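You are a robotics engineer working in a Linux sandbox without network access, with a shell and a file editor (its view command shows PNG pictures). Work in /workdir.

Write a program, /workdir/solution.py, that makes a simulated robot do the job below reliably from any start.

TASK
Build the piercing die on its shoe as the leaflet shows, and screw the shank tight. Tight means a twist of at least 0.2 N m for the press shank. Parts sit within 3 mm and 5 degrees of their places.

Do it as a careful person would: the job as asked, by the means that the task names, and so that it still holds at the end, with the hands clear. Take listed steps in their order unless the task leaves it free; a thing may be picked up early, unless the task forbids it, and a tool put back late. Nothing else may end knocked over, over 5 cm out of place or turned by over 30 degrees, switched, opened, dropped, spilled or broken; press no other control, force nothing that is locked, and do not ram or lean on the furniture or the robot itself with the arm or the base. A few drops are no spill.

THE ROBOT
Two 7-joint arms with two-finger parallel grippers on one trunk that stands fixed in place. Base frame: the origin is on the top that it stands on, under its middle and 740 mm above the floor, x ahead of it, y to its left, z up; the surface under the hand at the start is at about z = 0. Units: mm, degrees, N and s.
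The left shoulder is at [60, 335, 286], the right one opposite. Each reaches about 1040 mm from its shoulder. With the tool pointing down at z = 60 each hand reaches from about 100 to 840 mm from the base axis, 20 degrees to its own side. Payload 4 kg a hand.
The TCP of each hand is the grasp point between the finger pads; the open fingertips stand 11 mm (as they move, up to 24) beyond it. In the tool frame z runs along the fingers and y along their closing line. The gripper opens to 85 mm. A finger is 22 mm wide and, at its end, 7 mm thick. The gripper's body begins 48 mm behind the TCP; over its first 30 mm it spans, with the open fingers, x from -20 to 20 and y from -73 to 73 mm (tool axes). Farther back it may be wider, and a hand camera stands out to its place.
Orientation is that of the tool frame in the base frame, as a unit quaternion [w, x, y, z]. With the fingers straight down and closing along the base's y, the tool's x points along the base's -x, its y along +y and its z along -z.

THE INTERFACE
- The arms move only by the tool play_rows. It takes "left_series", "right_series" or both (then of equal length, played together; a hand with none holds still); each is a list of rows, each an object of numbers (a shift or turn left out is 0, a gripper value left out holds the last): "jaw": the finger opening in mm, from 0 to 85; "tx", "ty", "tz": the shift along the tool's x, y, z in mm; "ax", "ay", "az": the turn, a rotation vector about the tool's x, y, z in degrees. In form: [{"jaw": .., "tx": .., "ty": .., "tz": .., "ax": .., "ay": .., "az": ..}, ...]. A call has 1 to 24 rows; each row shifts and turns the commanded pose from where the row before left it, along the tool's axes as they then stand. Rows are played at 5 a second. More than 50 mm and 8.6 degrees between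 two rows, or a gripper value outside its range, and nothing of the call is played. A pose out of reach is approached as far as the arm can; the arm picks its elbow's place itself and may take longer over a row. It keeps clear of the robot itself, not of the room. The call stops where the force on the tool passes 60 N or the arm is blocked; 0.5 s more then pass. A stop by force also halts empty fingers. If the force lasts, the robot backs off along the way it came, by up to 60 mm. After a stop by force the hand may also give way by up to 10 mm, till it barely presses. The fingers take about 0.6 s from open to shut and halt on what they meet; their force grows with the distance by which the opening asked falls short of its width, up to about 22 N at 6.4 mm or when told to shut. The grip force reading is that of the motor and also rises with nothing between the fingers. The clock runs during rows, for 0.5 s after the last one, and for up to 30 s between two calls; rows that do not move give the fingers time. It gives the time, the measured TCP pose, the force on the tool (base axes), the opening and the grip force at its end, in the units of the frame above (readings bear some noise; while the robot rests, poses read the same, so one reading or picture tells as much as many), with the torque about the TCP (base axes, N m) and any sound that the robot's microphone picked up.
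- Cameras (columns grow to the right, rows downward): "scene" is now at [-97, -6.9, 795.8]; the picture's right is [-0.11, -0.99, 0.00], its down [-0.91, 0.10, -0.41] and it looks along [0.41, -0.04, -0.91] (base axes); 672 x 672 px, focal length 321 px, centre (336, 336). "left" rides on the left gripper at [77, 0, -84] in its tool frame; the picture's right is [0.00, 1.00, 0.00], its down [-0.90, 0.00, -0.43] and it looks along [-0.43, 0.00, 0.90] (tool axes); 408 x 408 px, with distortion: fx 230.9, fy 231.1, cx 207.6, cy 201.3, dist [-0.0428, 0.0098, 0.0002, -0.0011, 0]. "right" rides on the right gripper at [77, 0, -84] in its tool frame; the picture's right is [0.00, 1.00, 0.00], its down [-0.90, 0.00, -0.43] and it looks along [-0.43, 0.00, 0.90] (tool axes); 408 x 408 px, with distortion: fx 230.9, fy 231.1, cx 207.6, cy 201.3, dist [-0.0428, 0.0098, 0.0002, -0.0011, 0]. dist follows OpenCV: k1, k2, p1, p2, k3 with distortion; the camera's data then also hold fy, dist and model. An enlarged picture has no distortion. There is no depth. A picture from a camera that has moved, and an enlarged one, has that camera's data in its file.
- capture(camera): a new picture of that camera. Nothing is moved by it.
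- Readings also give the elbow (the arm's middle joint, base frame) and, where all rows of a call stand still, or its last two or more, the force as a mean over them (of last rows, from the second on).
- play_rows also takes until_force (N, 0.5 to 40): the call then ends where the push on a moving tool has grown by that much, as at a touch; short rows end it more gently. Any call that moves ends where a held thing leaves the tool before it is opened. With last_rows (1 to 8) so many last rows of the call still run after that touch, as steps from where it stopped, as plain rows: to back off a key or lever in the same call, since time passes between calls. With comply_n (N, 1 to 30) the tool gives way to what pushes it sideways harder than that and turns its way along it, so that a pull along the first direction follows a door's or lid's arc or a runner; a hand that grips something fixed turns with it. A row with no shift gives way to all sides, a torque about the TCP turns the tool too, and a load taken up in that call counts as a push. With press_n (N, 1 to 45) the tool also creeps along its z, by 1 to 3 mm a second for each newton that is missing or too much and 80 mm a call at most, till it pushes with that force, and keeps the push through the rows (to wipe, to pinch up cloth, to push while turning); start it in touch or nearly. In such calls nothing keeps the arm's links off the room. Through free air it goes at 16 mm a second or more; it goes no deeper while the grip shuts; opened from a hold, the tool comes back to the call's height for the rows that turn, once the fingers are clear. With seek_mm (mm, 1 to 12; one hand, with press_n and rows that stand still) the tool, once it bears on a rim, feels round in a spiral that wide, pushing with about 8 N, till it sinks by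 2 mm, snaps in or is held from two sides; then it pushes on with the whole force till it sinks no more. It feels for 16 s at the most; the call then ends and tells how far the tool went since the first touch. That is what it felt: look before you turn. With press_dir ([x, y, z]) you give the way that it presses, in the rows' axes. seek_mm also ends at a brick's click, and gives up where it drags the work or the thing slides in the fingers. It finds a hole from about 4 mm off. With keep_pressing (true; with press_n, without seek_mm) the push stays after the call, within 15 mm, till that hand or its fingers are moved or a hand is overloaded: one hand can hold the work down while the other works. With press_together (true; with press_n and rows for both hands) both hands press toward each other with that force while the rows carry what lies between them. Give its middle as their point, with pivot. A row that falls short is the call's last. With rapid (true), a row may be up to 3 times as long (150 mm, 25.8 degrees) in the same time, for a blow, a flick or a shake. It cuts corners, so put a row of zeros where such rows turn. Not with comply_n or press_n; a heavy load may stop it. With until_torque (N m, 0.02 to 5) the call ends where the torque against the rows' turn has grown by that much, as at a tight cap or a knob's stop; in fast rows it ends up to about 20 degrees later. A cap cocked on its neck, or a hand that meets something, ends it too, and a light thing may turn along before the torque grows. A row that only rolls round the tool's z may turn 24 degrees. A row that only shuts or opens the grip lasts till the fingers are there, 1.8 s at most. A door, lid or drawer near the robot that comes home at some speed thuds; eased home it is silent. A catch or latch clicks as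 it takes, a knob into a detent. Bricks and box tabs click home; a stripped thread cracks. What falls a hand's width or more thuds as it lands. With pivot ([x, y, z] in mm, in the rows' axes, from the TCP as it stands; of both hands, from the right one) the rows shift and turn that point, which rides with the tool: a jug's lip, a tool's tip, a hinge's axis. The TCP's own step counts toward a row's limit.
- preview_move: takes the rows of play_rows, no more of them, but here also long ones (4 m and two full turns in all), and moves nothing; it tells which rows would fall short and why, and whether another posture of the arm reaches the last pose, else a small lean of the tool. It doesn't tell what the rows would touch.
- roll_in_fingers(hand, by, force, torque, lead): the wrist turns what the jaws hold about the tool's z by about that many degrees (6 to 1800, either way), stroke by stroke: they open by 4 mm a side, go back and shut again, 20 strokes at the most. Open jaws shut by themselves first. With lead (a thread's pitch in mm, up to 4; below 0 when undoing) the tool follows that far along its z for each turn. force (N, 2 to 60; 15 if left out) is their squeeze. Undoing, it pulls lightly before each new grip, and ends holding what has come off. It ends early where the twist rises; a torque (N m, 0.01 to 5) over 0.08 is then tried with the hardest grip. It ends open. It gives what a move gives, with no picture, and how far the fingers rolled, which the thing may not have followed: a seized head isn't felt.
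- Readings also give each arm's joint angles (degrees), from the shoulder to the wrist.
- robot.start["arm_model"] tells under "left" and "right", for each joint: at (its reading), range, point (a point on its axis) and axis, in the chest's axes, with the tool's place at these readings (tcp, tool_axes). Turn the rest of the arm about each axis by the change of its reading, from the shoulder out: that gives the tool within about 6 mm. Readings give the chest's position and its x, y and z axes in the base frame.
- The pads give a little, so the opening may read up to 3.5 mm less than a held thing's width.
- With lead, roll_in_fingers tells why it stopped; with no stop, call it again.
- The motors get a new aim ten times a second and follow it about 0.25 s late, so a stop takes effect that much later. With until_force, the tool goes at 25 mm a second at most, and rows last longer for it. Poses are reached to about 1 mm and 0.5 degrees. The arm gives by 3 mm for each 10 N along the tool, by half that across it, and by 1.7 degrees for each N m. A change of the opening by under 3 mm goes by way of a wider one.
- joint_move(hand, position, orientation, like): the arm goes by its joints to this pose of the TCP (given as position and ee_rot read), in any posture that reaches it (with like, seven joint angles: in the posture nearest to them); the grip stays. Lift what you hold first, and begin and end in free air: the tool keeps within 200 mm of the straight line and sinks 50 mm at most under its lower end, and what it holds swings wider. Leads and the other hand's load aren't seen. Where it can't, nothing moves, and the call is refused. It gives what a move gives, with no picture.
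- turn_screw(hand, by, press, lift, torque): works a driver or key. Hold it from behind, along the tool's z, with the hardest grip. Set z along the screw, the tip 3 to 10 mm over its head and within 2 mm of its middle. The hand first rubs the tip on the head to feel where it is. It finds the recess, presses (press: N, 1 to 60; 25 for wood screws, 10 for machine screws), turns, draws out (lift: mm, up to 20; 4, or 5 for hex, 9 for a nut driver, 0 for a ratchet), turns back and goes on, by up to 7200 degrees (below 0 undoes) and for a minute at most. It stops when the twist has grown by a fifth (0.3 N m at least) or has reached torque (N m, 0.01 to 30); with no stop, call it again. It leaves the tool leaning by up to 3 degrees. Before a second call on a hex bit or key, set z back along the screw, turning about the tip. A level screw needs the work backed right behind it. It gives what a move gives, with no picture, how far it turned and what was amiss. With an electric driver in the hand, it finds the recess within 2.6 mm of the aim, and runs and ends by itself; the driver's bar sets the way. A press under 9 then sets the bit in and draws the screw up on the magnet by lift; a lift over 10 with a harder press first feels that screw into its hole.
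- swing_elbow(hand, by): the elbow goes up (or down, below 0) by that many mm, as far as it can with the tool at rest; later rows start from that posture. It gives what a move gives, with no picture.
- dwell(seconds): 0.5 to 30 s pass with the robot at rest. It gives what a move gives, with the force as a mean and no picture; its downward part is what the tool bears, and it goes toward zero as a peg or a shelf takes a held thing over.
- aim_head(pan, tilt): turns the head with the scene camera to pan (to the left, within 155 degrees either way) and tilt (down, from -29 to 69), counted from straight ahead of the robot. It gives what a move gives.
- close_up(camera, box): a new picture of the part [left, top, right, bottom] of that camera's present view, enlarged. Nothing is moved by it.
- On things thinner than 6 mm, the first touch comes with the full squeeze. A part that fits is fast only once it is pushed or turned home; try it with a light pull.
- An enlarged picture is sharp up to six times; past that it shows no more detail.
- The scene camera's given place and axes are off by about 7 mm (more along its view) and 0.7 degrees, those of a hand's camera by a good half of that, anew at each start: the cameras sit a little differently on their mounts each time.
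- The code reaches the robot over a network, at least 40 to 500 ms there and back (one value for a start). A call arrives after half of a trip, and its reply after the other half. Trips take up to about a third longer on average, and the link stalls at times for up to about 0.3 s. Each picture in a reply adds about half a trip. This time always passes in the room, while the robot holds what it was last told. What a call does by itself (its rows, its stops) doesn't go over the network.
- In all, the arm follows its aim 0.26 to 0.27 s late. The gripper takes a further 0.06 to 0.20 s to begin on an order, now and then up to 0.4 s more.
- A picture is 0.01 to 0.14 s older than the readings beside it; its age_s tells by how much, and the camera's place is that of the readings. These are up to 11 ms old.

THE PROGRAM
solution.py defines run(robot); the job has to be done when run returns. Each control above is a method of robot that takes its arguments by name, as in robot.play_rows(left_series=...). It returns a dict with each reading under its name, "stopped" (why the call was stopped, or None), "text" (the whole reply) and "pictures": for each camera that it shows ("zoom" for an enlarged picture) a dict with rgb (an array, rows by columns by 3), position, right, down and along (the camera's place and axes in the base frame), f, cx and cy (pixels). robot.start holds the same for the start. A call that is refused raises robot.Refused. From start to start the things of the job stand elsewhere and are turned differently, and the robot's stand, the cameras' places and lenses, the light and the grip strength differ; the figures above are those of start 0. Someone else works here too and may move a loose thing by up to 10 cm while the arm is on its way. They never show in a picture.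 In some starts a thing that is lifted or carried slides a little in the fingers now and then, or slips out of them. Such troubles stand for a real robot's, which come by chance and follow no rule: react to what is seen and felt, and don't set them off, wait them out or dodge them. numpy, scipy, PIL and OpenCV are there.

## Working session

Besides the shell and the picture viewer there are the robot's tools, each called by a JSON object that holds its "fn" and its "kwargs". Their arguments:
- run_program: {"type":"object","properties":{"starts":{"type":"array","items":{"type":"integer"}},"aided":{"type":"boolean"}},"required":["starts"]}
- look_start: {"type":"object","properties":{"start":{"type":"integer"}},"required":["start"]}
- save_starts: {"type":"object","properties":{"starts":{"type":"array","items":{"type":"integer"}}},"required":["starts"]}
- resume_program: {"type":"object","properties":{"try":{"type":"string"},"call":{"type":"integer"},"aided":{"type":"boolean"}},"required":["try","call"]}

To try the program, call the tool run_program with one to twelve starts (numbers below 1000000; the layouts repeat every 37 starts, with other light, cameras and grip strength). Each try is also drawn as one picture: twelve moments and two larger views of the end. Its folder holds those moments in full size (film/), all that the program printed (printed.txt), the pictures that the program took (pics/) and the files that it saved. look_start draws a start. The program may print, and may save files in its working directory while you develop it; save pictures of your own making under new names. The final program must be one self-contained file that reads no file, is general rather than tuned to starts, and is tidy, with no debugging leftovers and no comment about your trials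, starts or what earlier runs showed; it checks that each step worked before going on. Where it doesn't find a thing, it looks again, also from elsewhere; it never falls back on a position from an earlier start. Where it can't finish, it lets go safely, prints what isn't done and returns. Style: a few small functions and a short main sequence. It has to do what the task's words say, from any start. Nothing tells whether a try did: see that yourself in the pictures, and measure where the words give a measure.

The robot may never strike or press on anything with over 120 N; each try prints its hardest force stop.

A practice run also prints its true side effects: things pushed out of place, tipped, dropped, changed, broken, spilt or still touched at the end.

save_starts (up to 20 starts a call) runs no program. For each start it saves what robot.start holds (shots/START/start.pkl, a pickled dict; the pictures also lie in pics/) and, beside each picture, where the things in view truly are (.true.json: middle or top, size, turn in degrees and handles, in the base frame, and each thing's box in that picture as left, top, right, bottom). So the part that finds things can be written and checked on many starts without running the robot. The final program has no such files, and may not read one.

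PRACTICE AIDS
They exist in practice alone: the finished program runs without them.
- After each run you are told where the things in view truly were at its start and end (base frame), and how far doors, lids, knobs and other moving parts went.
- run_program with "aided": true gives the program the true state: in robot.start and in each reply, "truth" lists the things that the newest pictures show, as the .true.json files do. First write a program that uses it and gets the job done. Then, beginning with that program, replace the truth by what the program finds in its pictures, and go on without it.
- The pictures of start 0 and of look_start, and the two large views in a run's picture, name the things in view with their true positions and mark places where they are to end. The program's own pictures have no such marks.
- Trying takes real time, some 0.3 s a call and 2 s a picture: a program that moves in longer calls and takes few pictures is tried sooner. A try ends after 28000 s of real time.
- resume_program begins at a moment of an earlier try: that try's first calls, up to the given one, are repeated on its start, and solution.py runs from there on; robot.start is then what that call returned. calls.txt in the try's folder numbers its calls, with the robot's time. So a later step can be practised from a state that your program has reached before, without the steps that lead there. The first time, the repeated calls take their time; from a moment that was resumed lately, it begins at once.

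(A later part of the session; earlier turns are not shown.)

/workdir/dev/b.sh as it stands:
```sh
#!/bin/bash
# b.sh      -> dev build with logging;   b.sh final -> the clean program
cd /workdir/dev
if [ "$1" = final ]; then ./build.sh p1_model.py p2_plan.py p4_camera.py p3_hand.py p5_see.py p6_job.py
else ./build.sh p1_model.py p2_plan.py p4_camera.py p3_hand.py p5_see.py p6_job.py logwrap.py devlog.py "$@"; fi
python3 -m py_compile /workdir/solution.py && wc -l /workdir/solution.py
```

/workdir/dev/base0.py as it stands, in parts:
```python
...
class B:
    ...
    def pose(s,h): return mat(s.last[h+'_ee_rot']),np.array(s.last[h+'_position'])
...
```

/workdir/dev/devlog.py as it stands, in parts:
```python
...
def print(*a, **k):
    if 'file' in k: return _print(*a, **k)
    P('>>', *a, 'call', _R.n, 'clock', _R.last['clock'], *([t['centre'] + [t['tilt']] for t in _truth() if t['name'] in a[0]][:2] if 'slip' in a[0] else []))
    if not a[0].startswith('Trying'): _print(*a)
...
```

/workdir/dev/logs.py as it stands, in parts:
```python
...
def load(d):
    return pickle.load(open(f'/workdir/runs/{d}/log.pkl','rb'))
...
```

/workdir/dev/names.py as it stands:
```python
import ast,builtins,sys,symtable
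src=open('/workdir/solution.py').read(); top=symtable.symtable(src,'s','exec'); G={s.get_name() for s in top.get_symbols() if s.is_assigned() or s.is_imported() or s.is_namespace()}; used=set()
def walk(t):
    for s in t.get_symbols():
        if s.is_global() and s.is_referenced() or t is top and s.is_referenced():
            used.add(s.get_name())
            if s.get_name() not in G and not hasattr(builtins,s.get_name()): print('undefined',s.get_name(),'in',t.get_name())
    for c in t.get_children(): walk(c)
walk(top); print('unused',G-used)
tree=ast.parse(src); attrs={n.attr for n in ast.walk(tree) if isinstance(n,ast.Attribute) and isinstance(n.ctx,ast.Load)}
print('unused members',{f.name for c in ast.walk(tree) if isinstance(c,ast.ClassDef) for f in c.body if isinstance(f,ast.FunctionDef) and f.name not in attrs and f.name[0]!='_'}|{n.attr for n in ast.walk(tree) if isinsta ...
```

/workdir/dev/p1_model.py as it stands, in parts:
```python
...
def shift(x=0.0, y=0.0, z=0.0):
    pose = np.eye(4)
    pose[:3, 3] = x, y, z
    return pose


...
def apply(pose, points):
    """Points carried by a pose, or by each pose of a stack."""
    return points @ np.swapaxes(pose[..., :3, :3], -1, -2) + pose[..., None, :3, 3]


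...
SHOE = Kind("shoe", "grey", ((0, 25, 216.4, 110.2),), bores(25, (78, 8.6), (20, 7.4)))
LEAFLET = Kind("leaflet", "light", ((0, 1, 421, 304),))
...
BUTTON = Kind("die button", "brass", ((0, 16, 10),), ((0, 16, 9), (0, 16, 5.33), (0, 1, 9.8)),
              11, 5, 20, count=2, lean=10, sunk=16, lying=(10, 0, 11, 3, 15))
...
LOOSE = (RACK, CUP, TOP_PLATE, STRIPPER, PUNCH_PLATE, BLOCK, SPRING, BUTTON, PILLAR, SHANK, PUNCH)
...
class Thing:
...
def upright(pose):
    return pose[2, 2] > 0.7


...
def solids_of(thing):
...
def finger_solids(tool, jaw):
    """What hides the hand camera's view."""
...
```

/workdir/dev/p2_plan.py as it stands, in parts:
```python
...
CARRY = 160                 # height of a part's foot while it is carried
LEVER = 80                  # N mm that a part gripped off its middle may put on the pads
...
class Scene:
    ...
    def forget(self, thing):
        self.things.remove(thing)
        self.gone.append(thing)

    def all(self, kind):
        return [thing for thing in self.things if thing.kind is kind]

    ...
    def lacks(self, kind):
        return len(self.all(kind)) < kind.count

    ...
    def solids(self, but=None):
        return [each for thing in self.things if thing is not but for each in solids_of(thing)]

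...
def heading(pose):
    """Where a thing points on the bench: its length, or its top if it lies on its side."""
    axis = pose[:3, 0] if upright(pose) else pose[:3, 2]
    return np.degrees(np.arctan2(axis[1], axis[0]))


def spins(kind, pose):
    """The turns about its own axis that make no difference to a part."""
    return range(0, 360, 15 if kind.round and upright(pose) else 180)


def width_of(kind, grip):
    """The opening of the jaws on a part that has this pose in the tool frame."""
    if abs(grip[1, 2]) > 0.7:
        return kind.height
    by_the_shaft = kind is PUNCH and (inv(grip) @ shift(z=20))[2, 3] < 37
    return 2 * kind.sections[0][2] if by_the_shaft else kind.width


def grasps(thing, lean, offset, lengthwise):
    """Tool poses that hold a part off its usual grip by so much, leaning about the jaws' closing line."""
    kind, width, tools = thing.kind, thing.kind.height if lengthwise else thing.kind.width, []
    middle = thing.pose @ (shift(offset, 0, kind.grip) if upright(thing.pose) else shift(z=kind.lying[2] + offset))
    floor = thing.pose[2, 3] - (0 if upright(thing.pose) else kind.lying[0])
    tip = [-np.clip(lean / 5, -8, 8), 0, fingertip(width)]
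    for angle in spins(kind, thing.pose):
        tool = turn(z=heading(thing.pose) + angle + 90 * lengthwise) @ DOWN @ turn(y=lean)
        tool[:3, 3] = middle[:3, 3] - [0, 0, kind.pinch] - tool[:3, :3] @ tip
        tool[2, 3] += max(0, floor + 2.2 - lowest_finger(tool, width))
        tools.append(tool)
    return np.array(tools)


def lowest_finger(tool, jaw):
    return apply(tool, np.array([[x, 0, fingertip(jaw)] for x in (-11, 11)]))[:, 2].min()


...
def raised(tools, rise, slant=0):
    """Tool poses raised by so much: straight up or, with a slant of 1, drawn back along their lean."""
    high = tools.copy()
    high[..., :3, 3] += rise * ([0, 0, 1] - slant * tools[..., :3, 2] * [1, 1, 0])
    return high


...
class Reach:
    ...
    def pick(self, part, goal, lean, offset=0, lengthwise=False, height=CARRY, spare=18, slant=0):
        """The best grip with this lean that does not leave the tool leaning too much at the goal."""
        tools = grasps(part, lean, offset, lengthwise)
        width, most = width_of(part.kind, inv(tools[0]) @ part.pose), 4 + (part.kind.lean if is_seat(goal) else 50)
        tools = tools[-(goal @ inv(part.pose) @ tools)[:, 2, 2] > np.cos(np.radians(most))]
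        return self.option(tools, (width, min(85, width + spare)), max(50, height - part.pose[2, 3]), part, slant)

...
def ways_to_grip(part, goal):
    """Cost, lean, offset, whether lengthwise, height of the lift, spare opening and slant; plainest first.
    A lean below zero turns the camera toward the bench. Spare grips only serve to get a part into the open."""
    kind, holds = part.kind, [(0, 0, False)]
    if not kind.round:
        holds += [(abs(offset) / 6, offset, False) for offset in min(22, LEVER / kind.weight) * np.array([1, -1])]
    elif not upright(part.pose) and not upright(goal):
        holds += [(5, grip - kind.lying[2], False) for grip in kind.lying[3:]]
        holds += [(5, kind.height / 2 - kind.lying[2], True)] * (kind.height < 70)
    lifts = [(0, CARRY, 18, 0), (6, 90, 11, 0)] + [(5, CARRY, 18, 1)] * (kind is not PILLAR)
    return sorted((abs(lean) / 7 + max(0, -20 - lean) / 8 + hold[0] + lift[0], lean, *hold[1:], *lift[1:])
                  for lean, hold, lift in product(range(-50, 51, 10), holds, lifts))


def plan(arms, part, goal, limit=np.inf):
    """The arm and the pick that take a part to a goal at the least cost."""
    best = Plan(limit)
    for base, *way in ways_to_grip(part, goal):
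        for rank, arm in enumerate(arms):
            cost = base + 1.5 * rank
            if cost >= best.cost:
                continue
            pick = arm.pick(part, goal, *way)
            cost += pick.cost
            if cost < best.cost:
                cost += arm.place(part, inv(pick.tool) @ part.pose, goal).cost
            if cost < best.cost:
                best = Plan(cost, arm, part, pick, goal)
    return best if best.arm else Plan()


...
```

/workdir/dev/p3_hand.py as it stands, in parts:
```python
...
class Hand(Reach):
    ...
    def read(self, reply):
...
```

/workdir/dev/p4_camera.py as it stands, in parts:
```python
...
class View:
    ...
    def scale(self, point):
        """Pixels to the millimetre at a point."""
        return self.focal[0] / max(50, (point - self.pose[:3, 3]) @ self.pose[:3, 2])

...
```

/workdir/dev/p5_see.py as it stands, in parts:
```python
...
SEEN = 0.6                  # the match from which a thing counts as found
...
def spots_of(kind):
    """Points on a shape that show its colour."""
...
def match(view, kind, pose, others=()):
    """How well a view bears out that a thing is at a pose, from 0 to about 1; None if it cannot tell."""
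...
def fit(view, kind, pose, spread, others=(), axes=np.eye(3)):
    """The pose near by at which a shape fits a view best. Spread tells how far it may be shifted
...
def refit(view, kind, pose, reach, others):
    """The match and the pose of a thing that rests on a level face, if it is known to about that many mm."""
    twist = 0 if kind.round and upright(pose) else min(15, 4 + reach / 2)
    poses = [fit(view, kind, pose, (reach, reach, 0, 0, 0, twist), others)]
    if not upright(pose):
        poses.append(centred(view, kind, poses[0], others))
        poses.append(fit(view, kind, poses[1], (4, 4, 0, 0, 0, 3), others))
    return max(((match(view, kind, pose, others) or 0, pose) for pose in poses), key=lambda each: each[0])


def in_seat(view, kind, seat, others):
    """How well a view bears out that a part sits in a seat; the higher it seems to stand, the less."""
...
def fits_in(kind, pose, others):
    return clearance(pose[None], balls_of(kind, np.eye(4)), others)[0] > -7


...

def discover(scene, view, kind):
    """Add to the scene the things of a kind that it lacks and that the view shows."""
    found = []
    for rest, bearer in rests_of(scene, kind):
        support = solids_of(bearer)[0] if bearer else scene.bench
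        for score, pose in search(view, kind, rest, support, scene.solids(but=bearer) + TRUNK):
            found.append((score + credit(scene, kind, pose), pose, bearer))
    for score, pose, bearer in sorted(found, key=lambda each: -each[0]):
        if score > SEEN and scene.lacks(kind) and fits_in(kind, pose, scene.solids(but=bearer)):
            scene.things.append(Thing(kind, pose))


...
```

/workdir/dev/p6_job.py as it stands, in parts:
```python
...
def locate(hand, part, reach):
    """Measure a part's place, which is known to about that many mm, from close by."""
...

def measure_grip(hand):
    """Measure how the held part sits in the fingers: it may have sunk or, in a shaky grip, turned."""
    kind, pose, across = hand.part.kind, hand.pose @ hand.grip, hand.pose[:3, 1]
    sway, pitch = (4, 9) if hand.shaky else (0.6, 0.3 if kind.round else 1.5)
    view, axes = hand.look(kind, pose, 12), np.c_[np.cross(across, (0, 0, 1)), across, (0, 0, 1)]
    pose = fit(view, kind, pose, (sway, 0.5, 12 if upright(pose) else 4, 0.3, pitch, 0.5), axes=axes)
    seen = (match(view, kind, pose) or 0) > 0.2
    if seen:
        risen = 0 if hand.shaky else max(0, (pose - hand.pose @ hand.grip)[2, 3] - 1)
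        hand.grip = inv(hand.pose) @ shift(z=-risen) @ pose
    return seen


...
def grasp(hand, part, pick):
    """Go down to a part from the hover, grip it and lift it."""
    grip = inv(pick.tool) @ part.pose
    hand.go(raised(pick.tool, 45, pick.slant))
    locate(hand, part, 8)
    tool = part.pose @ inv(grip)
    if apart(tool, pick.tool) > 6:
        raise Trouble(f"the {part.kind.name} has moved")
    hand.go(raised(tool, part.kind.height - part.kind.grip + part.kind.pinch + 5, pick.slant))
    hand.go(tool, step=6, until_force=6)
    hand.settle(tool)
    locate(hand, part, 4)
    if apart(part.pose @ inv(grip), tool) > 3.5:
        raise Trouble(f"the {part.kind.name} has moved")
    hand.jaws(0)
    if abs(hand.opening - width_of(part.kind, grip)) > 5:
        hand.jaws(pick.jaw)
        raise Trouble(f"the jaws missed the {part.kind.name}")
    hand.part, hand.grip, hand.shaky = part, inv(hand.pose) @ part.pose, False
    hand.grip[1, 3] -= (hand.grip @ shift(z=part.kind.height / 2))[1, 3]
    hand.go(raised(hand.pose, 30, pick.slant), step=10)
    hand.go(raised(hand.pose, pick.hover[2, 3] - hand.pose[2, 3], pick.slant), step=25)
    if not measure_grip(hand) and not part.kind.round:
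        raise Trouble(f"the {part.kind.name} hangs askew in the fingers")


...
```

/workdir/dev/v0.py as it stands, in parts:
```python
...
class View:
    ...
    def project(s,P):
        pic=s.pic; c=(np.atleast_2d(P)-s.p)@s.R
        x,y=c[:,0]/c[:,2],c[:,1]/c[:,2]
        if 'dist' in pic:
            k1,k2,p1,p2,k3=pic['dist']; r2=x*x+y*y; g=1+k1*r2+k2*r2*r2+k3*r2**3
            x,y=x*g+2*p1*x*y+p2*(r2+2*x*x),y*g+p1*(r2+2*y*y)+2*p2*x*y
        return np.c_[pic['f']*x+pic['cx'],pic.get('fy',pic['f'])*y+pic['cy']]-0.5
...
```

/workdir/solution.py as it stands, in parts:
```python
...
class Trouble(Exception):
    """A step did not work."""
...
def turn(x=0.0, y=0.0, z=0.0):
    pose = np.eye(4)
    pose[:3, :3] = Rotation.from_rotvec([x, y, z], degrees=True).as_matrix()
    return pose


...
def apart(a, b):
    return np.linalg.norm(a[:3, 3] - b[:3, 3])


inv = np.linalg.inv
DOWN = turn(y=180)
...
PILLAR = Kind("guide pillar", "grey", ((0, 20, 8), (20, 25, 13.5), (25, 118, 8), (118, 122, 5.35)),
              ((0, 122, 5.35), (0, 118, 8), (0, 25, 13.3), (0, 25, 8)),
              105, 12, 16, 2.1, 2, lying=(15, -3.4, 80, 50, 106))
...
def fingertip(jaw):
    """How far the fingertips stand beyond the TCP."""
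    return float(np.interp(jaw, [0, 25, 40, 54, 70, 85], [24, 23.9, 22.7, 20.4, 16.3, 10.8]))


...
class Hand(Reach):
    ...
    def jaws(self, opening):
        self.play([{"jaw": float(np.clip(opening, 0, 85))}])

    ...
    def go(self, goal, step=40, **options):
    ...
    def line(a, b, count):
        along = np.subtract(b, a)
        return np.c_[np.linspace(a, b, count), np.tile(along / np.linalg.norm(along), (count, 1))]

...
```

```bash
cd /workdir; cat /tmp/l1.py | head -50; echo ======; cat /tmp/l4.py | head -50; echo =====; cat /tmp/f3.py; cat dev/logs.py; cat dev/logwrap.py; cat dev/devlog.py
```

```text
exec(open('/workdir/dev/vt.py').read())
K={k.name:k for k in LOOSE+(SHOE,LEAFLET)}; out=[]
for s in (39,48,50,56):
    L=[e for e in load(f'018_start{s}') if e[2]]
    for n,e in enumerate(L,1):
        t=e[3]
        if e[0]=='close_up' and t and t['tag'] in('hover','low','last','held') and not upright(t['at']):
            tr=[a for a in e[2]['truth'] if a['name']==t['part'] and a['tilt']>45]
            if tr: out.append((s,n,e[2]['pictures'],t,min(tr,key=lambda a:np.linalg.norm(a['centre']-t['at'][:3,3]))))
    del L
pickle.dump(out,open('/tmp/lying.pkl','wb')); print(len(out)); print(out[0][4])
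ims=[]
for s,n,P,t,tr in out:
    if (s,n) in [(50,273),(50,274),(50,277),(50,285),(56,464),(56,467),(56,473),(56,492),(56,498),(48,390),(48,663),(39,679)]:
        v=View(pic({'pictures':P}),t['fix'],finger_solids(t['tool'],t['jaw'])); ims.append(draw(v,K[t['part']],t['at']))
mont(ims,4,'/tmp/m.png',340)
======
exec(open('/workdir/dev/vt.py').read())
K={k.name:k for k in LOOSE+(SHOE,LEAFLET)}
L=[e for e in load('019_start47') if e[2]]
E=[e for e in L[327:345] if e[2]['pictures']]; tag=E[0][3]
c=Camera(Replay([pic(e[2]) for e in E[:7]]),'scene'); c.fix=tag['fix']; w,v=c.mosaic()
sc=Scene(); sc.things=[Thing(K[n],p,s) for n,p,s in tag['things']]; sc.bench=tag['bench']; sc.gone=[Thing(K[n],p) for n,p in tag['gone']]
print([(t.kind.name,t.pose[:3,3].round()) for t in sc.things])
im=v.rgb.copy()
for rest,b in rests_of(sc,PILLAR):
    f=search(v,PILLAR,rest,solids_of(b)[0] if b else sc.bench,sc.solids(but=b)+TRUNK)
    print(b and b.kind.name,upright(rest),[(round(float(m),2),p[:3,3].round(),round(heading(p))) for m,p in f[:3]])
    if f and f[0][0]>.4: draw(v,PILLAR,f[0][1],im)
x,y=v.project(np.array([280,0,30.])).astype(int); cv2.imwrite('/tmp/m.png',im[y-250:y+250,x-450:x+450,::-1])
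=====
src=open('/tmp/f2.py').read(); exec(src[:src.index("exec(src[src.index(\"if sys")])
go=lambda h,j,out,what: setattr(h,'joints',j*1)
rng=np.random.default_rng(int(sys.argv[1])); bad=0
for _ in range(int(sys.argv[2])):
    while True:
        n=rng.integers(20); sc=scene_of(n); i=rng.choice([1,4,6,9,12]); kind,x,z,d=STEPS[i]
        if not sc.all(kind): continue
        for k,x2,z2,_ in STEPS[:i]:
            if sc.loose(k): p=sc.loose(k)[0]; p.pose=sc.shoe@shift(x2,0,z2); p.seated=True
        part=sc.loose(kind)[0]; c=part.pose[:3,3]*[1,1,0]; ok=False; B=balls_of(kind,np.eye(4))
        for _ in range(300):
            part.pose=shift(*c)@shift(*rng.normal(size=2)*110)@turn(z=rng.uniform(0,360))@kind.on_its_side
            e=clearance(part.pose[None],B,sc.solids(but=part)+sc.room()+TRUNK+[solid(shift(60,s*335),0,300,46) for s in(1,-1)])[0]
            ok=0<e<20 and distance(part.pose[:3,3][None]-[0,0,100],[sc.bench])[0]<-50 and (inv(sc.all(LEAFLET)[0].pose)@part.pose)[2,3]>-40
            if ok: break
        if ok: break
    near=min([t for t in sc.things if t is not part],key=lambda t:clearance(part.pose[None],B,solids_of(t))[0]); near=near.kind.name if clearance(part.pose[None],B,solids_of(near))[0]<e+1 else 'robot'
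    at=part.pose.copy(); t0=time.time(); o,b=solve(sc,[H(1,sc),H(-1,sc)],kind,sc.shoe@shift(x,0,z),[part]); bad+=not b
    if not b or len(sys.argv)>3: print(n,kind.name,at[:2,3].round(),round(heading(at)),near,'gap %.0f'%e,o,'%.0fs'%(time.time()-t0),flush=True)
print('bad',bad)
import pickle,cv2,numpy as np
def load(d):
    return pickle.load(open(f'/workdir/runs/{d}/log.pkl','rb'))
def pic(r):
    p=dict(next(iter(r['pictures'].values()))); p['rgb']=cv2.imdecode(np.frombuffer(p['rgb'],np.uint8),1)[...,::-1].copy(); return p
def mont(ims,cols,out,size=None):
    if size: ims=[cv2.resize(i,(size,size),interpolation=cv2.INTER_AREA) for i in ims]
    ims=list(ims)+[np.zeros_like(ims[0])]*(-len(ims)%cols)
    cv2.imwrite(out,np.vstack([np.hstack(ims[i:i+cols]) for i in range(0,len(ims),cols)])[...,::-1])


# ---- dev logging
import pickle as _pk, time as _tm
np.set_printoptions(suppress=True, precision=1, linewidth=220)
_OUT = open('out.txt', 'w'); LOG = []
def P(*a): print(*a, file=_OUT, flush=True)
class Logged:
    def __init__(s, robot): s._r = robot; s.start = robot.start; s.Refused = robot.Refused; s.n = 0; s.truth = robot.start.get('truth'); s.last = robot.start; s.tag = None
    def __getattr__(s, name):
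        f = getattr(s._r, name)
        def call(**k):
            try: r = f(**k)
            except s.Refused as e:
                P('   REFUSED', name, str(e)[:150], {a: np.round(b, 0) if isinstance(b, list) and a != 'orientation' and 'series' not in a else '' for a, b in k.items()}); LOG.append((name, k, None, s.tag)); raise
            s.n += 1
            if 'left_position' in r: s.last = r
            if 'truth' in r: s.truth = r['truth']
            q = dict(r); q['pictures'] = {c: {**p, 'rgb': cv2.imencode('.png', p['rgb'][..., ::-1])[1].tobytes()} for c, p in r.get('pictures', {}).items()}
            LOG.append((name, k, q, s.tag))
            if r.get('stopped') and not ('until_force' in k and 'as was asked' in r['stopped']): P('   stop', s.n, name, r['stopped'][:110])
            if 'seek_mm' in k: P('   seek', s.n, [l[:150] for l in r['text'].split('\n') if not l.startswith(('left', 'right', 'chest', 'head', 'clock'))])
            for l in r['text'].split('\n'):
                if any(w in l.lower() for w in ('sound', 'heard', 'microphone')): P('   SOUND', s.n, name, l[:150])
            if name == 'joint_move':
                d = np.array(r[k['hand'] + '_joint angles']) - k['like']
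                if np.abs(d).max() > 12: P('   posture off', s.n, np.round(k['like']), np.round(d))
            return r
        return call
def save_log(): _pk.dump(LOG, open('log.pkl', 'wb'))


# ---- dev instrumentation (prints only; never feeds the truth back)
def _truth(): return _R.truth or []
def _near(kind, pose):
    c = (pose @ shift(z=kind.height / 2))[:3, 3]; ts = [t for t in _truth() if t['name'] == kind.name]
    if not ts: return None, None
    t = min(ts, key=lambda t: np.linalg.norm(t['centre'] - c)); return c - t['centre'], t
def _state(hand): return dict(hand=hand.name, tool=hand.pose.copy(), jaw=hand.opening, fix=hand.camera.fix.copy(), things=[(t.kind.name, t.pose.copy(), t.seated) for t in hand.scene.things])
def _wrap(name, before=None, after=None):
    f = globals()[name]
    def g(*a, **k):
        x = before(*a, **k) if before else None
        r = f(*a, **k)
        if after: after(x, r, *a, **k)
        return r
    globals()[name] = g
def _tag(t, **k): _R.tag = dict(tag=t, **k)
def _six(p): return np.r_[p[:3, 3], rotvec(p)]
_M = [0]
_wrap('match', None, lambda x, r, *a, **k: _M.__setitem__(0, -1 if r is None else round(float(r), 2)))
_wrap('find_shoe', lambda c: _tag('survey'), lambda x, r, c: _tag('shoe'))
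_wrap('get_ready', None, lambda x, r, c: P('ready shoe', c.scene.shoe[:2, 3], 'yaw %.1f' % heading(c.scene.shoe), *[_six(k.fix) for k in (c.head, c.hands[0].camera, c.hands[1].camera)], 'clock', _R.last['clock']))
_wrap('find', lambda c, k, s: (P('FIND', k.name, 'call', _R.n), _tag('find', fix=c.head.fix.copy(), bench=c.scene.bench, things=[(t.kind.name, t.pose.copy(), t.seated) for t in c.scene.things], gone=[(t.kind.name, t.pose.copy()) for t in c.scene.gone])),
      lambda x, r, c, k, s: P('  found; lacks', [k.name for k in LOOSE if c.scene.lacks(k)], 'call', _R.n, 'clock', _R.last['clock']))
def _rev(x, r, scene, view):
    for t in x:
        if t not in scene.things: P('   GONE', t.kind.name, t.pose[:3, 3], 'err', _near(t.kind, t.pose)[0], 'call', _R.n)
    for t in scene.things:
        e, tr = _near(t.kind, t.pose)
        if t not in x and len(x) > 2: P('   NEW', t.kind.name, t.pose[:3, 3], 'up' if upright(t.pose) else 'lying %.0f' % heading(t.pose), 'err', e, tr and tr['tilt'], 'call', _R.n)
        elif e is not None and t.kind in LOOSE and np.linalg.norm(e) > 5 and not t.seated and (t, round(e[0] / 3)) not in _SAID: _SAID.add((t, round(e[0] / 3))); P('   OFF', t.kind.name, t.pose[:3, 3], e, 'call', _R.n)
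_SAID = set()
_wrap('review', lambda s, v: list(s.things), _rev)
def _dec(x, b, arms, parts, seat):
    t = b.pick.tool; s = 'plan %s %s c%.0f %s lean %.0f %s' % (b.part.kind.name, b.arm.name[0], b.cost, t[:3, 3].round(), np.degrees(np.arccos(-t[2, 2].clip(-1, 1))) * np.sign(t[2, 0]), 'DRAG %s' % b.way[:2].round() if b.way is not None else '' if b.goal is seat else 'STAGE %s' % b.goal[:3, 3].round())
    _tag('hover', part=b.part.kind.name, at=b.part.pose.copy(), **_state(b.arm)); _PL[0] = s
_PL = ['']
_wrap('decide', None, _dec)
_wrap('approach', None, lambda x, r, *a: P(_PL[0], 'call', _R.n))
def _loc(x, r, hand, part, reach):
    e, t = _near(part.kind, part.pose)
    if _M[0] < .6 or e is not None and np.abs(e).max() > 1.6: P('   locate', reach, part.kind.name, 'm', _M[0], 'err', e, 'call', _R.n)
_wrap('locate', lambda h, p, reach: _tag('last' if reach < 5 else 'low' if reach < 10 else 'hover', part=p.kind.name, at=p.pose.copy(), **_state(h)), _loc)
def _held(x, r, hand):
    now = hand.pose @ hand.grip; e, t = _near(hand.part.kind, now); d = now[:3, 3] - x[:3, 3]; tilt = np.degrees(np.arccos(now[2, 2].clip(-1, 1)))
    if _M[0] < .25 or hand.shaky or abs(d[2]) > 3.5 or e is not None and (np.abs(e[:2]).max() > 1.6 or abs(e[2]) > 3 or abs(t['tilt'] - tilt) > 1.6): P('   held', 'm', _M[0], 'moved', d, 'tilt %.1f' % tilt, 'err', e, t and t['tilt'], 'call', _R.n)
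_wrap('measure_grip', lambda h: (_tag('held', part=h.part.kind.name, at=h.pose @ h.grip, **_state(h)), h.pose @ h.grip)[1], _held)
def _conf(x, r, hand, part):
    e, t = _near(part.kind, part.pose)
    if _M[0] < .5 or e is not None and (np.abs(e).max() > 1.2 or t['tilt'] > 1): P('   seated m', _M[0], 'err', e, t and t['tilt'], 'call', _R.n)
_wrap('confirm', lambda h, p: _tag('seated', part=p.kind.name, at=p.pose.copy(), **_state(h)), _conf)
_wrap('push_home', None, lambda x, r, h, p: P('   pushed', p.kind.name, '%.1f' % r))
def _drg(x, r, hand, best):
    if _truth(): hand.look(best.part.kind, best.part.pose, 30); e, t = _near(best.part.kind, best.part.pose); P('   dragged err', e, 'yaw', round(heading(best.part.pose)), t and t['yaw'])
_wrap('drag', None, _drg)
_print = print
def print(*a, **k):
    if 'file' in k: return _print(*a, **k)
    P('>>', *a, 'call', _R.n, 'clock', _R.last['clock'], *([t['centre'] + [t['tilt']] for t in _truth() if t['name'] in a[0]][:2] if 'slip' in a[0] else []))
    if not a[0].startswith('Trying'): _print(*a)
_run = run
def run(robot):
    global _R
    _R = Logged(robot)
    try: _run(_R)
    except Exception:
        import traceback; P(traceback.format_exc()); _print('CRASH')
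    finally: save_log()
```

```bash
cd /workdir; ls -la runs/*/log.pkl | awk '{print $5, $9}' | tail -60; cat dev/vt.py
```

```text
202640 runs/005_start0/log.pkl
16766297 runs/006_start0/log.pkl
11022415 runs/007_start0/log.pkl
2520280 runs/008_start0/log.pkl
7383414 runs/010_start10/log.pkl
4820215 runs/010_start11/log.pkl
8039423 runs/010_start6/log.pkl
3480943 runs/011_start0/log.pkl
3526235 runs/011_start12/log.pkl
3208673 runs/011_start2/log.pkl
3684075 runs/011_start6/log.pkl
25540174 runs/012_start0/log.pkl
25240292 runs/012_start12/log.pkl
25494520 runs/012_start2/log.pkl
21789677 runs/012_start6/log.pkl
33959174 runs/014_start0/log.pkl
36743707 runs/014_start12/log.pkl
35871930 runs/014_start14/log.pkl
31758055 runs/014_start19/log.pkl
35002995 runs/014_start6/log.pkl
30371096 runs/014_start7/log.pkl
34918390 runs/015_start39/log.pkl
30765636 runs/015_start48/log.pkl
36413062 runs/015_start50/log.pkl
38099359 runs/015_start51/log.pkl
36009655 runs/015_start54/log.pkl
29419079 runs/016_start37/log.pkl
28472397 runs/016_start41/log.pkl
24855543 runs/016_start43/log.pkl
29252540 runs/016_start45/log.pkl
25371682 runs/016_start49/log.pkl
28943154 runs/016_start56/log.pkl
34872533 runs/017_start37/log.pkl
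35288252 runs/017_start41/log.pkl
36447566 runs/017_start43/log.pkl
33940448 runs/017_start45/log.pkl
36018885 runs/017_start49/log.pkl
9136378 runs/021_start23/log.pkl
4567734 runs/022_start37/log.pkl
31456593 runs/023_start54/log.pkl
35029259 runs/023_start55/log.pkl
32091291 runs/023_start59/log.pkl
39633533 runs/023_start60/log.pkl
29881547 runs/023_start61/log.pkl
32393090 runs/024_start38/log.pkl
29841099 runs/024_start40/log.pkl
38515075 runs/024_start42/log.pkl
34243267 runs/024_start52/log.pkl
38969234 runs/024_start53/log.pkl
30828536 runs/025_start38/log.pkl
30933052 runs/025_start46/log.pkl
12073330 runs/025_start58/log.pkl
28909910 runs/025_start62/log.pkl
30879825 runs/026_start58/log.pkl
30436123 runs/026_start76/log.pkl
38367831 runs/026_start81/log.pkl
33006358 runs/026_start88/log.pkl
32659445 runs/026_start96/log.pkl
39831220 runs/028_start28/log.pkl
34314476 runs/028_start47/log.pkl
import time,sys
for f in ('p1_model','p2_plan','p4_camera','p5_see','truth','logs'): exec(open(f'/workdir/dev/{f}.py').read())
np.set_printoptions(suppress=True,precision=1,linewidth=200)
class Replay:
    def __init__(s,pics): s.p=list(pics); s.start={'pictures':{'scene':s.p[0]}}
    def capture(s,camera): return {'pictures':{camera:s.p.pop(0)}}
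    def close_up(s,camera,box): return {'pictures':{'zoom':s.p.pop(0)}}
def survey_views(L):
    P=[pic(r) for n,k,r,t in L if t and t['tag']=='survey' and r and r['pictures']][:7]
    return Camera(Replay(P),'scene').mosaic()
def start_truth(d):
    import json,re
    return json.load(open(f"/workdir/shots/{int(re.search(r'start(\d+)',d)[1])%37}/pics/000_scene.true.json"))['things']
def draw(view,kind,pose,im=None,col=(0,255,0),others=()):
    im=view.rgb.clip(0,255).astype(np.uint8).copy() if im is None else im
    for p in view.project(outline(view,kind,pose,others)[0]): cv2.circle(im,tuple((p*16).round().astype(int).tolist()),16,col,-1,cv2.LINE_AA,4)
    return im
class Cam:
    def __init__(s,n): s.name=n; s.fix=np.eye(4)
def tool_of(r,h):
    w,x,y,z=r[h+'_ee_rot']; p=shift(*r[h+'_position']); p[:3,:3]=Rotation.from_quat([x,y,z,w]).as_matrix(); return p
def calib(d,L):
    T=start_truth(d); ts=true_shoe(T); whole,v=survey_views(L)
    shoe=Thing(SHOE,fit(v,SHOE,ts.pose,(20,20,0,0,0,3))); cams={n:Cam(n) for n in('left','right','scene')}; views={cams['scene']:[v]}
    for n,k,r,t in L:
        if r and 'left_position' in r: last=r
        if t and t['tag']=='shoe' and n=='close_up':
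            h=k['camera']; views.setdefault(cams[h],[]).append(View(pic(r),np.eye(4),finger_solids(tool_of(last,h),last[h+'_opening'])))
    calibrate(shoe,views); return shoe,ts,cams,(0,0),v
def six(p): return np.r_[p[:3,3],rotvec(p)]
```

```bash
cd /workdir; cp -r dev /tmp/dev_before_ctx9; python3 - <<'E'
import re
p='dev/p5_see.py'; s=open(p).read()
s=s.replace("""        poses.append(fit(view, kind, poses[1], (4, 4, 0, 0, 0, 3), others))
    return max(""","""        poses.append(fit(view, kind, poses[1], (4, 4, 0, 0, 0, 3), others))
    if not upright(pose) and kind is BUTTON:        # it looks much the same when it stands
        standing = shift(*(pose @ shift(z=kind.height / 2))[:3, 3] - [0, 0, kind.lying[0]])
        poses.append(fit(view, kind, standing, (reach + 4, reach + 4, 0, 0, 0, 0), others))
    return max(""")
s=s.replace('''def discover(scene, view, kind):''','''def known_already(scene, view, kind, pose):
    """Whether a find is just a known thing again, taken to be nearer or farther than it is."""
    tops = apply(np.array([pose] + [thing.pose for thing in scene.all(kind)]), spots_of(kind)).mean(1)
    pixels = view.project(tops)
    return (np.linalg.norm(pixels[1:] - pixels[0], axis=1) < 0.7 * kind.width * view.scale(tops[0])).any()


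def discover(scene, view, kind):''')
s=s.replace("""        if score > SEEN and scene.lacks(kind) and fits_in(kind, pose, scene.solids(but=bearer)):
            scene.things.append(Thing(kind, pose))""","""        fresh = fits_in(kind, pose, scene.solids(but=bearer)) and not known_already(scene, view, kind, pose)
        if score > SEEN and scene.lacks(kind) and fresh:
            scene.things.append(Thing(kind, pose))""")
open(p,'w').write(s)
E
grep -v "^   held\|^   OFF" runs/028_start28/out.txt | cut -c1-190 | head -70
```

```text
ready shoe [282.6  13.8] yaw 45.0 [ -2.8   6.1 -18.8  -0.4   0.   -0.2] [-0.  -2.3  0.6 -0.  -0.1  0.3] [-0.5 -0.9 -6.2 -0.1 -0.2  0.3] clock 75.0
FIND die block call 45
  found; lacks ['punch plate'] call 53 clock 87.5
plan die block l c6 [281. 391.  26.] lean -20  call 58
plan die button l c3 [346. 177.  30.] lean -0  call 87
>> Trying again: INJECTED: the die button slipped. call 106 clock 184.4 [675.0, 137.0, 8.0, 0] [184.0, -132.0, 8.0, 0]
FIND die button call 107
   NEW die button [668.5 135.5  10. ] lying 10 err [ 1.4 -0.1  2. ] 0 call 115
  found; lacks ['punch plate'] call 115 clock 191.0
plan die button l c4 [ 184. -132.   30.] lean -0  call 121
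   locate 12 die button m 0.65 err [ 0.8 -0.3  2. ] call 151
plan die button l c8 [676. 137.  29.] lean -0 STAGE [336. 205.  10.] call 152
   lying grip: width 16 at 8 call 152
   locate 8 die button m 0.5 err [0.9 0.7 2. ] call 154
   locate 4 die button m 0.52 err [0.5 1.7 2. ] call 160
   opening 19.2
   locate 12 die button m 0.73 err [-0.5  1.9  2. ] call 181
plan die button l c10 [336. 226.  28.] lean -40 STAGE [632. 104.   0.] call 182
   lying grip: width 20 at 7 call 182
   locate 8 die button m 0.34 err [-0.9  5.4  2. ] call 184
   locate 4 die button m 0.8 err [-1.2  3.1  2. ] call 189
   opening 19.0
>> Trying again: the hand cannot set the die button down as it holds it. call 193 clock 347.2
   locate 12 die button m 0.34 err [0.2 1.  2. ] call 210
   locate 12 die button m 0.38 err [-0.3  0.8  2. ] call 214
   locate 12 die button m 0.44 err [-0.3  0.9  2. ] call 218
plan die button l c7 [682.  71.  28.] lean 40 STAGE [632. 104.   0.] call 219
   lying grip: width 20 at 7 call 219
   locate 8 die button m 0.47 err [-0.4  1.2  2. ] call 221
   locate 4 die button m 0.55 err [-1.1  0.9  2. ] call 225
>> Trying again: the die button has moved. call 225 clock 396.9
   locate 12 die button m 0.26 err [-1.5  0.3  2. ] call 230
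   locate 12 die button m 0.32 err [-0.6 -0.1  2. ] call 236
   locate 12 die button m 0.28 err [-1.4 -0.4  2. ] call 242
   locate 12 die button m 0.4 err [-2.2 -1.   2. ] call 248
plan die button l c3 [677.  55.  29.] lean -0 STAGE [632. 104.  10.] call 249
   lying grip: width 20 at 11 call 249
   locate 8 die button m 0.68 err [-0.1  0.8  2. ] call 251
   locate 4 die button m 0.46 err [0.6 1.1 2. ] call 257
   opening 19.8
   locate 12 die button m 0.31 err [0.2 1.  2. ] call 280
   locate 12 die button m 0.33 err [0.3 0.9 2. ] call 284
plan die button l c7 [639. 125.  28.] lean 40 STAGE [632. 104.   0.] call 285
   lying grip: width 20 at 7 call 285
   locate 8 die button m 0.49 err [-0.   1.3  2. ] call 288
   locate 4 die button m 0.57 err [-0.8  1.2  2. ] call 294
>> Trying again: the die button has moved. call 294 clock 551.6
   locate 12 die button m 0.39 err [-0.4  1.3  2. ] call 299
   locate 12 die button m 0.59 err [-3.1 -1.6  2. ] call 305
   locate 12 die button m 0.34 err [-1.4 -0.8  2. ] call 309
plan die button l c0 [635. 114.  29.] lean -0 STAGE [632. 104.  10.] call 310
   lying grip: width 20 at 11 call 310
   locate 8 die button m 0.66 err [-2.1 -1.   2. ] call 312
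   locate 4 die button m 0.73 err [-1.9 -0.9  2. ] call 318
   opening 19.5
   locate 12 die button m 0.29 err [0.8 1.1 2. ] call 339
   locate 12 die button m 0.32 err [0.9 0.6 2. ] call 343
plan die button l c7 [637. 126.  28.] lean 40 STAGE [632. 104.   0.] call 344
   lying grip: width 20 at 7 call 344
   locate 8 die button m 0.55 err [0.5 0.7 2. ] call 346
   locate 4 die button m 0.62 err [-0.1  0.6  2. ] call 352
>> Trying again: the die button has moved. call 352 clock 653.4
   locate 12 die button m 0.28 err [-1.5 -2.4  2. ] call 359
   locate 12 die button m 0.27 err [1.1 0.7 2. ] call 365
plan die button l c7 [640. 125.  28.] lean 40 STAGE [632. 104.   0.] call 366
   lying grip: width 20 at 7 call 366
   locate 8 die button m 0.57 err [1.1 0.5 2. ] call 368
   locate 4 die button m 0.54 err [0.5 0.8 2. ] call 374
>> Trying again: the die button has moved. call 374 clock 696.2
   locate 12 die button m 0.4 err [0.6 2.4 2. ] call 379
```

```bash
cd /workdir; export OMP_NUM_THREADS=1; cat > /tmp/b1.py <<'E'
exec(open('/workdir/dev/vt.py').read())
import os
K={k.name:k for k in LOOSE+(SHOE,LEAFLET)}
if not os.path.exists('/tmp/btn.pkl'):
    out=[o for o in pickle.load(open('/tmp/lying.pkl','rb')) if o[3]['part']=='die button']
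    for s in (28,47):
        L=[e for e in load(f'028_start{s}') if e[2]]
        for n,e in enumerate(L,1):
            t=e[3]
            if e[0]=='close_up' and t and t['tag'] in('hover','low','last') and not upright(t['at']) and t['part']=='die button':
                tr=[a for a in e[2]['truth'] if a['name']==t['part']]
                if tr: out.append((s,n,e[2]['pictures'],t,min(tr,key=lambda a:np.linalg.norm(a['centre']-t['at'][:3,3]))))
    pickle.dump(out,open('/tmp/btn.pkl','wb'))
R={0:[],1:[]}
for s,n,P,t,tr in pickle.load(open('/tmp/btn.pkl','rb')):
    v=View(pic({'pictures':P}),t['fix'],finger_solids(t['tool'],t['jaw']))
    others=[x for nm,p,_ in t['things'] if not np.allclose(p,t['at']) for x in solids_of(Thing(K[nm],p))]
    if match(v,BUTTON,t['at'],others) is None: continue
    m,p=refit(v,BUTTON,t['at'],dict(hover=12,low=8,last=4)[t['tag']],others)
    e=np.linalg.norm((p@shift(z=8))[:2,3]-tr['centre'][:2])
    R[tr['tilt']>45].append('%d:%d%s %s%.2f e%.0f'%(s,n,t['tag'][:2],'U' if upright(p) else 'L',m,e))
print('truly upright:',', '.join(R[0])); print('truly lying:',', '.join(R[1]))
E
python3 /tmp/b1.py
```

```text
truly upright: 28:150ho U0.87 e0, 28:151ho U0.99 e0, 28:154lo U0.96 e0, 28:160la U0.93 e0, 28:180ho U0.78 e0, 28:181ho U0.98 e1, 28:184lo U0.90 e1, 28:189la L0.83 e3, 28:209ho U0.80 e0, 28:210ho U0.80 e0, 28:213ho U0.80 e0, 28:214ho U0.80 e0, 28:217ho U0.78 e1, 28:218ho U0.83 e0, 28:221lo U0.87 e0, 28:225la U0.92 e1, 28:229ho U0.77 e1, 28:230ho U0.80 e1, 28:235ho U0.81 e1, 28:236ho U0.93 e1, 28:242ho U0.82 e1, 28:247ho U0.82 e1, 28:248ho U0.96 e1, 28:251lo U0.96 e1, 28:257la U0.99 e1, 28:280ho U0.79 e0, 28:283ho U0.78 e0, 28:284ho U0.78 e0, 28:288lo U0.87 e1, 28:294la U0.92 e1, 28:298ho U0.81 e0, 28:299ho U0.79 e0, 28:304ho L0.66 e3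, 28:305ho U0.90 e0, 28:308ho U0.78 e1, 28:309ho U0.95 e1, 28:312lo U0.97 e1, 28:318la U0.99 e1, 28:339ho U0.79 e0, 28:342ho U0.78 e1, 28:343ho U0.78 e1, 28:346lo U0.88 e0, 28:352la U0.92 e0, 28:358ho L0.71 e2, 28:359ho U0.97 e0, 28:365ho U0.79 e0, 28:368lo U0.91 e0, 28:374la U0.92 e1, 28:378ho U0.78 e1, 28:379ho U0.77 e1, 28:382lo U0.89 e0, 28:388la U0.92 e0, 28:406ho U0.80 e0, 28:407ho U0.78 e0, 28:412ho U0.76 e0, 28:413ho U0.97 e0, 28:419ho U0.80 e1, 28:424ho U0.80 e0, 28:425ho U0.96 e0, 28:431ho U0.80 e1, 28:436ho U0.78 e0, 28:437ho U0.96 e0, 28:443ho U0.95 e1, 28:448ho L0.69 e1, 28:449ho U0.98 e1, 28:455ho U0.80 e1, 28:460ho U0.78 e1, 28:461ho U0.97 e0, 28:467ho U0.81 e1, 28:470ho U0.78 e0, 28:471ho U0.77 e1, 28:476ho L0.68 e1, 28:477ho U0.91 e0, 28:483ho U0.95 e1, 28:486ho U0.81 e1, 28:487ho U0.94 e1, 28:493ho U0.54 e0, 28:496lo U0.96 e0, 28:502la L0.44 e4, 28:523ho U0.78 e0, 28:528ho U0.77 e0, 28:529ho U0.95 e0, 28:535ho U0.80 e0, 28:538ho U0.78 e0, 28:539ho U0.77 e0, 47:164ho U0.68 e3
truly lying: 
```

```bash
cd /workdir; python3 - <<'E'
p='dev/p2_plan.py'; s=open(p).read()
a=s.index('def grasps('); b=s.index('def lowest_finger')
s=s[:a]+'''def grasps(thing, lean, offset, lengthwise):
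    """Tool poses that hold a part off its usual grip by so much, leaning about the jaws' closing line."""
    kind, width, tools = thing.kind, thing.kind.height if lengthwise else thing.kind.width, []
    aside, along, floor = (offset, kind.grip, 0) if upright(thing.pose) else (0, kind.lying[2] + offset, -kind.lying[0])
    middle, tip = thing.pose @ shift(z=along), [-np.clip(lean / 5, -8, 8), 0, fingertip(width)]
    for angle in spins(kind, thing.pose):
        tool = turn(z=heading(thing.pose) + angle + 90 * lengthwise) @ shift(aside) @ DOWN @ turn(y=lean)
        tool[:3, 3] += middle[:3, 3] - [0, 0, kind.pinch] - tool[:3, :3] @ tip
        tool[2, 3] += max(0, thing.pose[2, 3] + floor + 2.2 - lowest_finger(tool, width))
        tools.append(tool)
    return np.array(tools)


'''+s[b:]
a=s.index("    kind, holds = part.kind, [(0, 0, False)]"); b=s.index('def plan(arms')
s=s[:a]+'''    kind, leans = part.kind, range(-50, 51, 10)
    holds = [(0, lean, 0, False) for lean in leans]
    if not kind.round:
        offset = min(22, LEVER / kind.weight)
        holds += [(offset / 6, lean, side * offset, False) for lean in leans for side in (1, -1)]
    elif upright(part.pose):
        holds += [(8, lean, offset, False) for lean in (-10, 0, 10) for offset in (6, -6)]
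    elif not upright(goal):
        holds += [(5, lean, grip - kind.lying[2], False) for lean in leans for grip in kind.lying[3:]]
        holds += [(5, lean, kind.height / 2 - kind.lying[2], True) for lean in leans if kind.height < 70]
    lifts = [(0, CARRY, 18, 0), (6, 90, 11, 0)] + [(5, CARRY, 18, 1)] * (kind is not PILLAR)
    return sorted((abs(lean) / 7 + max(0, -20 - lean) / 8 + cost + more, lean, *hold, *lift)
                  for (cost, lean, *hold), (more, *lift) in product(holds, lifts))


'''+s[b:]
open(p,'w').write(s)

p='dev/p6_job.py'; s=open(p).read()
s=s.replace('''def measure_grip(hand):''','''def recheck(hand, part, tool, reach):
    """Look at a part once more, and return where a tool pose that was meant for it has to be now."""
    grip = inv(tool) @ part.pose
    locate(hand, part, reach)
    if apart(part.pose @ inv(grip), tool) > 1 + 0.63 * reach:
        hand.scene.forget(part)
        raise Trouble(f"the {part.kind.name} has moved")
    return part.pose @ inv(grip)


def measure_grip(hand):''')
s=s.replace('''    grip = inv(pick.tool) @ part.pose
    hand.go(raised(pick.tool, 45, pick.slant))
    locate(hand, part, 8)
    tool = part.pose @ inv(grip)
    if apart(tool, pick.tool) > 6:
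        raise Trouble(f"the {part.kind.name} has moved")
''','''    hand.go(raised(pick.tool, 45, pick.slant))
    tool = recheck(hand, part, pick.tool, 8)
''')
s=s.replace('''    locate(hand, part, 4)
    if apart(part.pose @ inv(grip), tool) > 3.5:
        raise Trouble(f"the {part.kind.name} has moved")
    hand.jaws(0)
    if abs(hand.opening - width_of(part.kind, grip)) > 5:''','''    recheck(hand, part, tool, 4)
    hand.jaws(0)
    if abs(hand.opening - width_of(part.kind, inv(tool) @ part.pose)) > 5:''')
open(p,'w').write(s)
E
export OMP_NUM_THREADS=1; dev/b.sh final; python3 dev/names.py; awk 'length>120' solution.py; dev/b.sh && (timeout 500 python3 dev/mock.py 3 120 | tail -22); grep -v "^   held\|^   OFF" runs/028_start47/out.txt | cut -c1-170 | head -24; cat /tmp/f1.py | head -40
```

```text
1563 /workdir/solution.py
unused {'run'}
unused members set()
1662 /workdir/solution.py
The die is built and its shank is tight.
que asked for
   seated m 0 err [-0. -0. -9.] 0 call 360
>> The die is built and its shank is tight. call 360 clock 385

ready shoe [590.2  90.1] yaw -0.0 [ 6.5 -0.1 -3.1 -0.5  0.1 -0.2] [  0.9  -2.1 -10.3   0.2   0.5   0.4] [-0.9  0.3 -1.9 -0.4 -0.1 -0.2] clock 70.0
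FIND die block call 45
  found; lacks [] call 54 clock 82.0
plan die block l c2 [211. -78.  24.] lean -0  call 61
plan die button l c2 [556. -87.  30.] lean -0  call 90
   stop 103 joint_move stopped (left hand): the held thing left the tool; the commanded pose is now the measured one
   SOUND 103 joint_move heard: thud
>> Trying again: the die button slipped out of the fingers. call 104 clock 159.1 [424.0, -135.0, 8.0, 0] [486.0, -80.0, 8.0, 0]
FIND die button call 105
   NEW die button [485.9 -79.8   0. ] up err [-0.1  0.2  0. ] 0 call 122
  found; lacks [] call 122 clock 181.3
plan die button l c3 [ 424. -135.   30.] lean -0  call 127
>> Trying again: no hand can get at the die button. call 151 clock 213.3
FIND die button call 151
   NEW die button [613.7  98.1  51. ] lying -111 err [ 0.9  0.6 18. ] 0 call 161
  found; lacks [] call 161 clock 234.3
   GONE die button [613.7  98.1  51. ] err [ 0.9  0.6 18. ] call 164
   NEW die button [610.   87.4  41. ] up err [-0.  -2.6 16. ] 0 call 164
>> Trying again: the die button is not where it was. call 164 clock 245.0
   locate 12 die button m 0.68 err [ 5.  -0.4 16. ] call 170
plan die button l c6 [615.  90.  71.] lean -0  call 171
   locate 8 die button m 0.53 err [ 7.4 -0.9 16. ] call 173
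   locate 4 die button m 0.5 err [12.2 -0.2 16. ] call 179
>> Trying again: the die button has moved. call 179 clock 263.8
exec(open('/workdir/dev/vt.py').read())
import json
STEPS = ((BLOCK, 0, 25, 29), (BUTTON, 20, 25, 16), (BUTTON, -20, 25, 16), (STRIPPER, 0, 41, 13),
         (PILLAR, 78, 5, 20), (PILLAR, -78, 5, 20), (SPRING, 78, 30, 97), (SPRING, -78, 30, 97),
         (PUNCH_PLATE, 0, 80, 47), (PUNCH, 20, 49, 47), (PUNCH, -20, 49, 47), (TOP_PLATE, 0, 96, 31), (SHANK, 0, 96, 16))
def scene_of(n):
    if n<20: T=json.load(open(f'/workdir/shots/{n}/pics/000_scene.true.json'))['things']
    else:
        T=[dict(name=m[1].strip(),centre=eval(m[2]),yaw=float(m[3])) for m in re.finditer(r'([a-z ]+) middle (\[[^\]]*\]), turned (-?[\d.]+)',open(f'/workdir/dev/layouts/{n}.txt').read())]
        for t in T: t['foot_top_z']=[13 if t['name']=='guide pillar' else 0]
    sc=Scene(); sh=true_shoe(T); sc.things=[sh]+[true_thing(t) for t in T]; sc.bench=solid(sh.pose@shift(y=-90),-200,0,1200,800); return sc
def solve(sc,arms,kind,seat,parts):
    out=[]
    for _ in range(5):
        try: b=decide(arms,sorted(parts,key=lambda p:apart(p.pose,seat)),seat)
        except Trouble: return out+['FAIL'],None
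        t=b.pick.tool; out.append('%s c%.0f l%.0f%s%s'%('lr'[b.arm.side<0],b.cost,np.degrees(np.arccos(-t[2,2].clip(-1,1)))*np.sign(t[2,0]),'s'*int(b.pick.slant),' DRAG' if b.way is not None else '' if b.goal is seat else ' STAGE'))
        b.part.pose=b.goal
        if b.goal is seat: b.part.seated=True; return out,b
    return out+['LOOP'],None
if sys.argv[1]=='all':
  for n in map(int,sys.argv[2:]):
    sc=scene_of(n); arms=[Reach(1,sc),Reach(-1,sc)]; t0=time.time(); res=[]
    for kind,x,z,d in STEPS:
        if not sc.loose(kind): continue
        o,b=solve(sc,arms,kind,sc.shoe@shift(x,0,z),sc.loose(kind))
        if b and b.arm is not arms[0]: arms.reverse()
        if len(o)>1 or not b or b.cost>9: res.append((kind.name,o))
    print(n,'%.0fs'%(time.time()-t0),res,flush=True)
elif sys.argv[1]=='near':
  rng=np.random.default_rng(int(sys.argv[2]))
  for _ in range(int(sys.argv[3])):
    while True:
        n=rng.integers(20); sc=scene_of(n); i=rng.choice([0,1,3,6,8,9,11,12]); kind,x,z,d=STEPS[i]
        if not sc.all(kind): continue
        for k,x2,z2,_ in STEPS[:i]:
            if sc.loose(k): p=sc.loose(k)[0]; p.pose=sc.shoe@shift(x2,0,z2); p.seated=True
        part=sc.loose(kind)[0]; c=[(0,0),(60,335),(60,-335)][rng.integers(3)]; ok=False
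        for _ in range(50):
            part.pose=shift(*c)@turn(z=rng.uniform(0,360))@shift(rng.uniform(75,200))@turn(z=rng.uniform(0,360)); B=balls_of(kind,np.eye(4))
```

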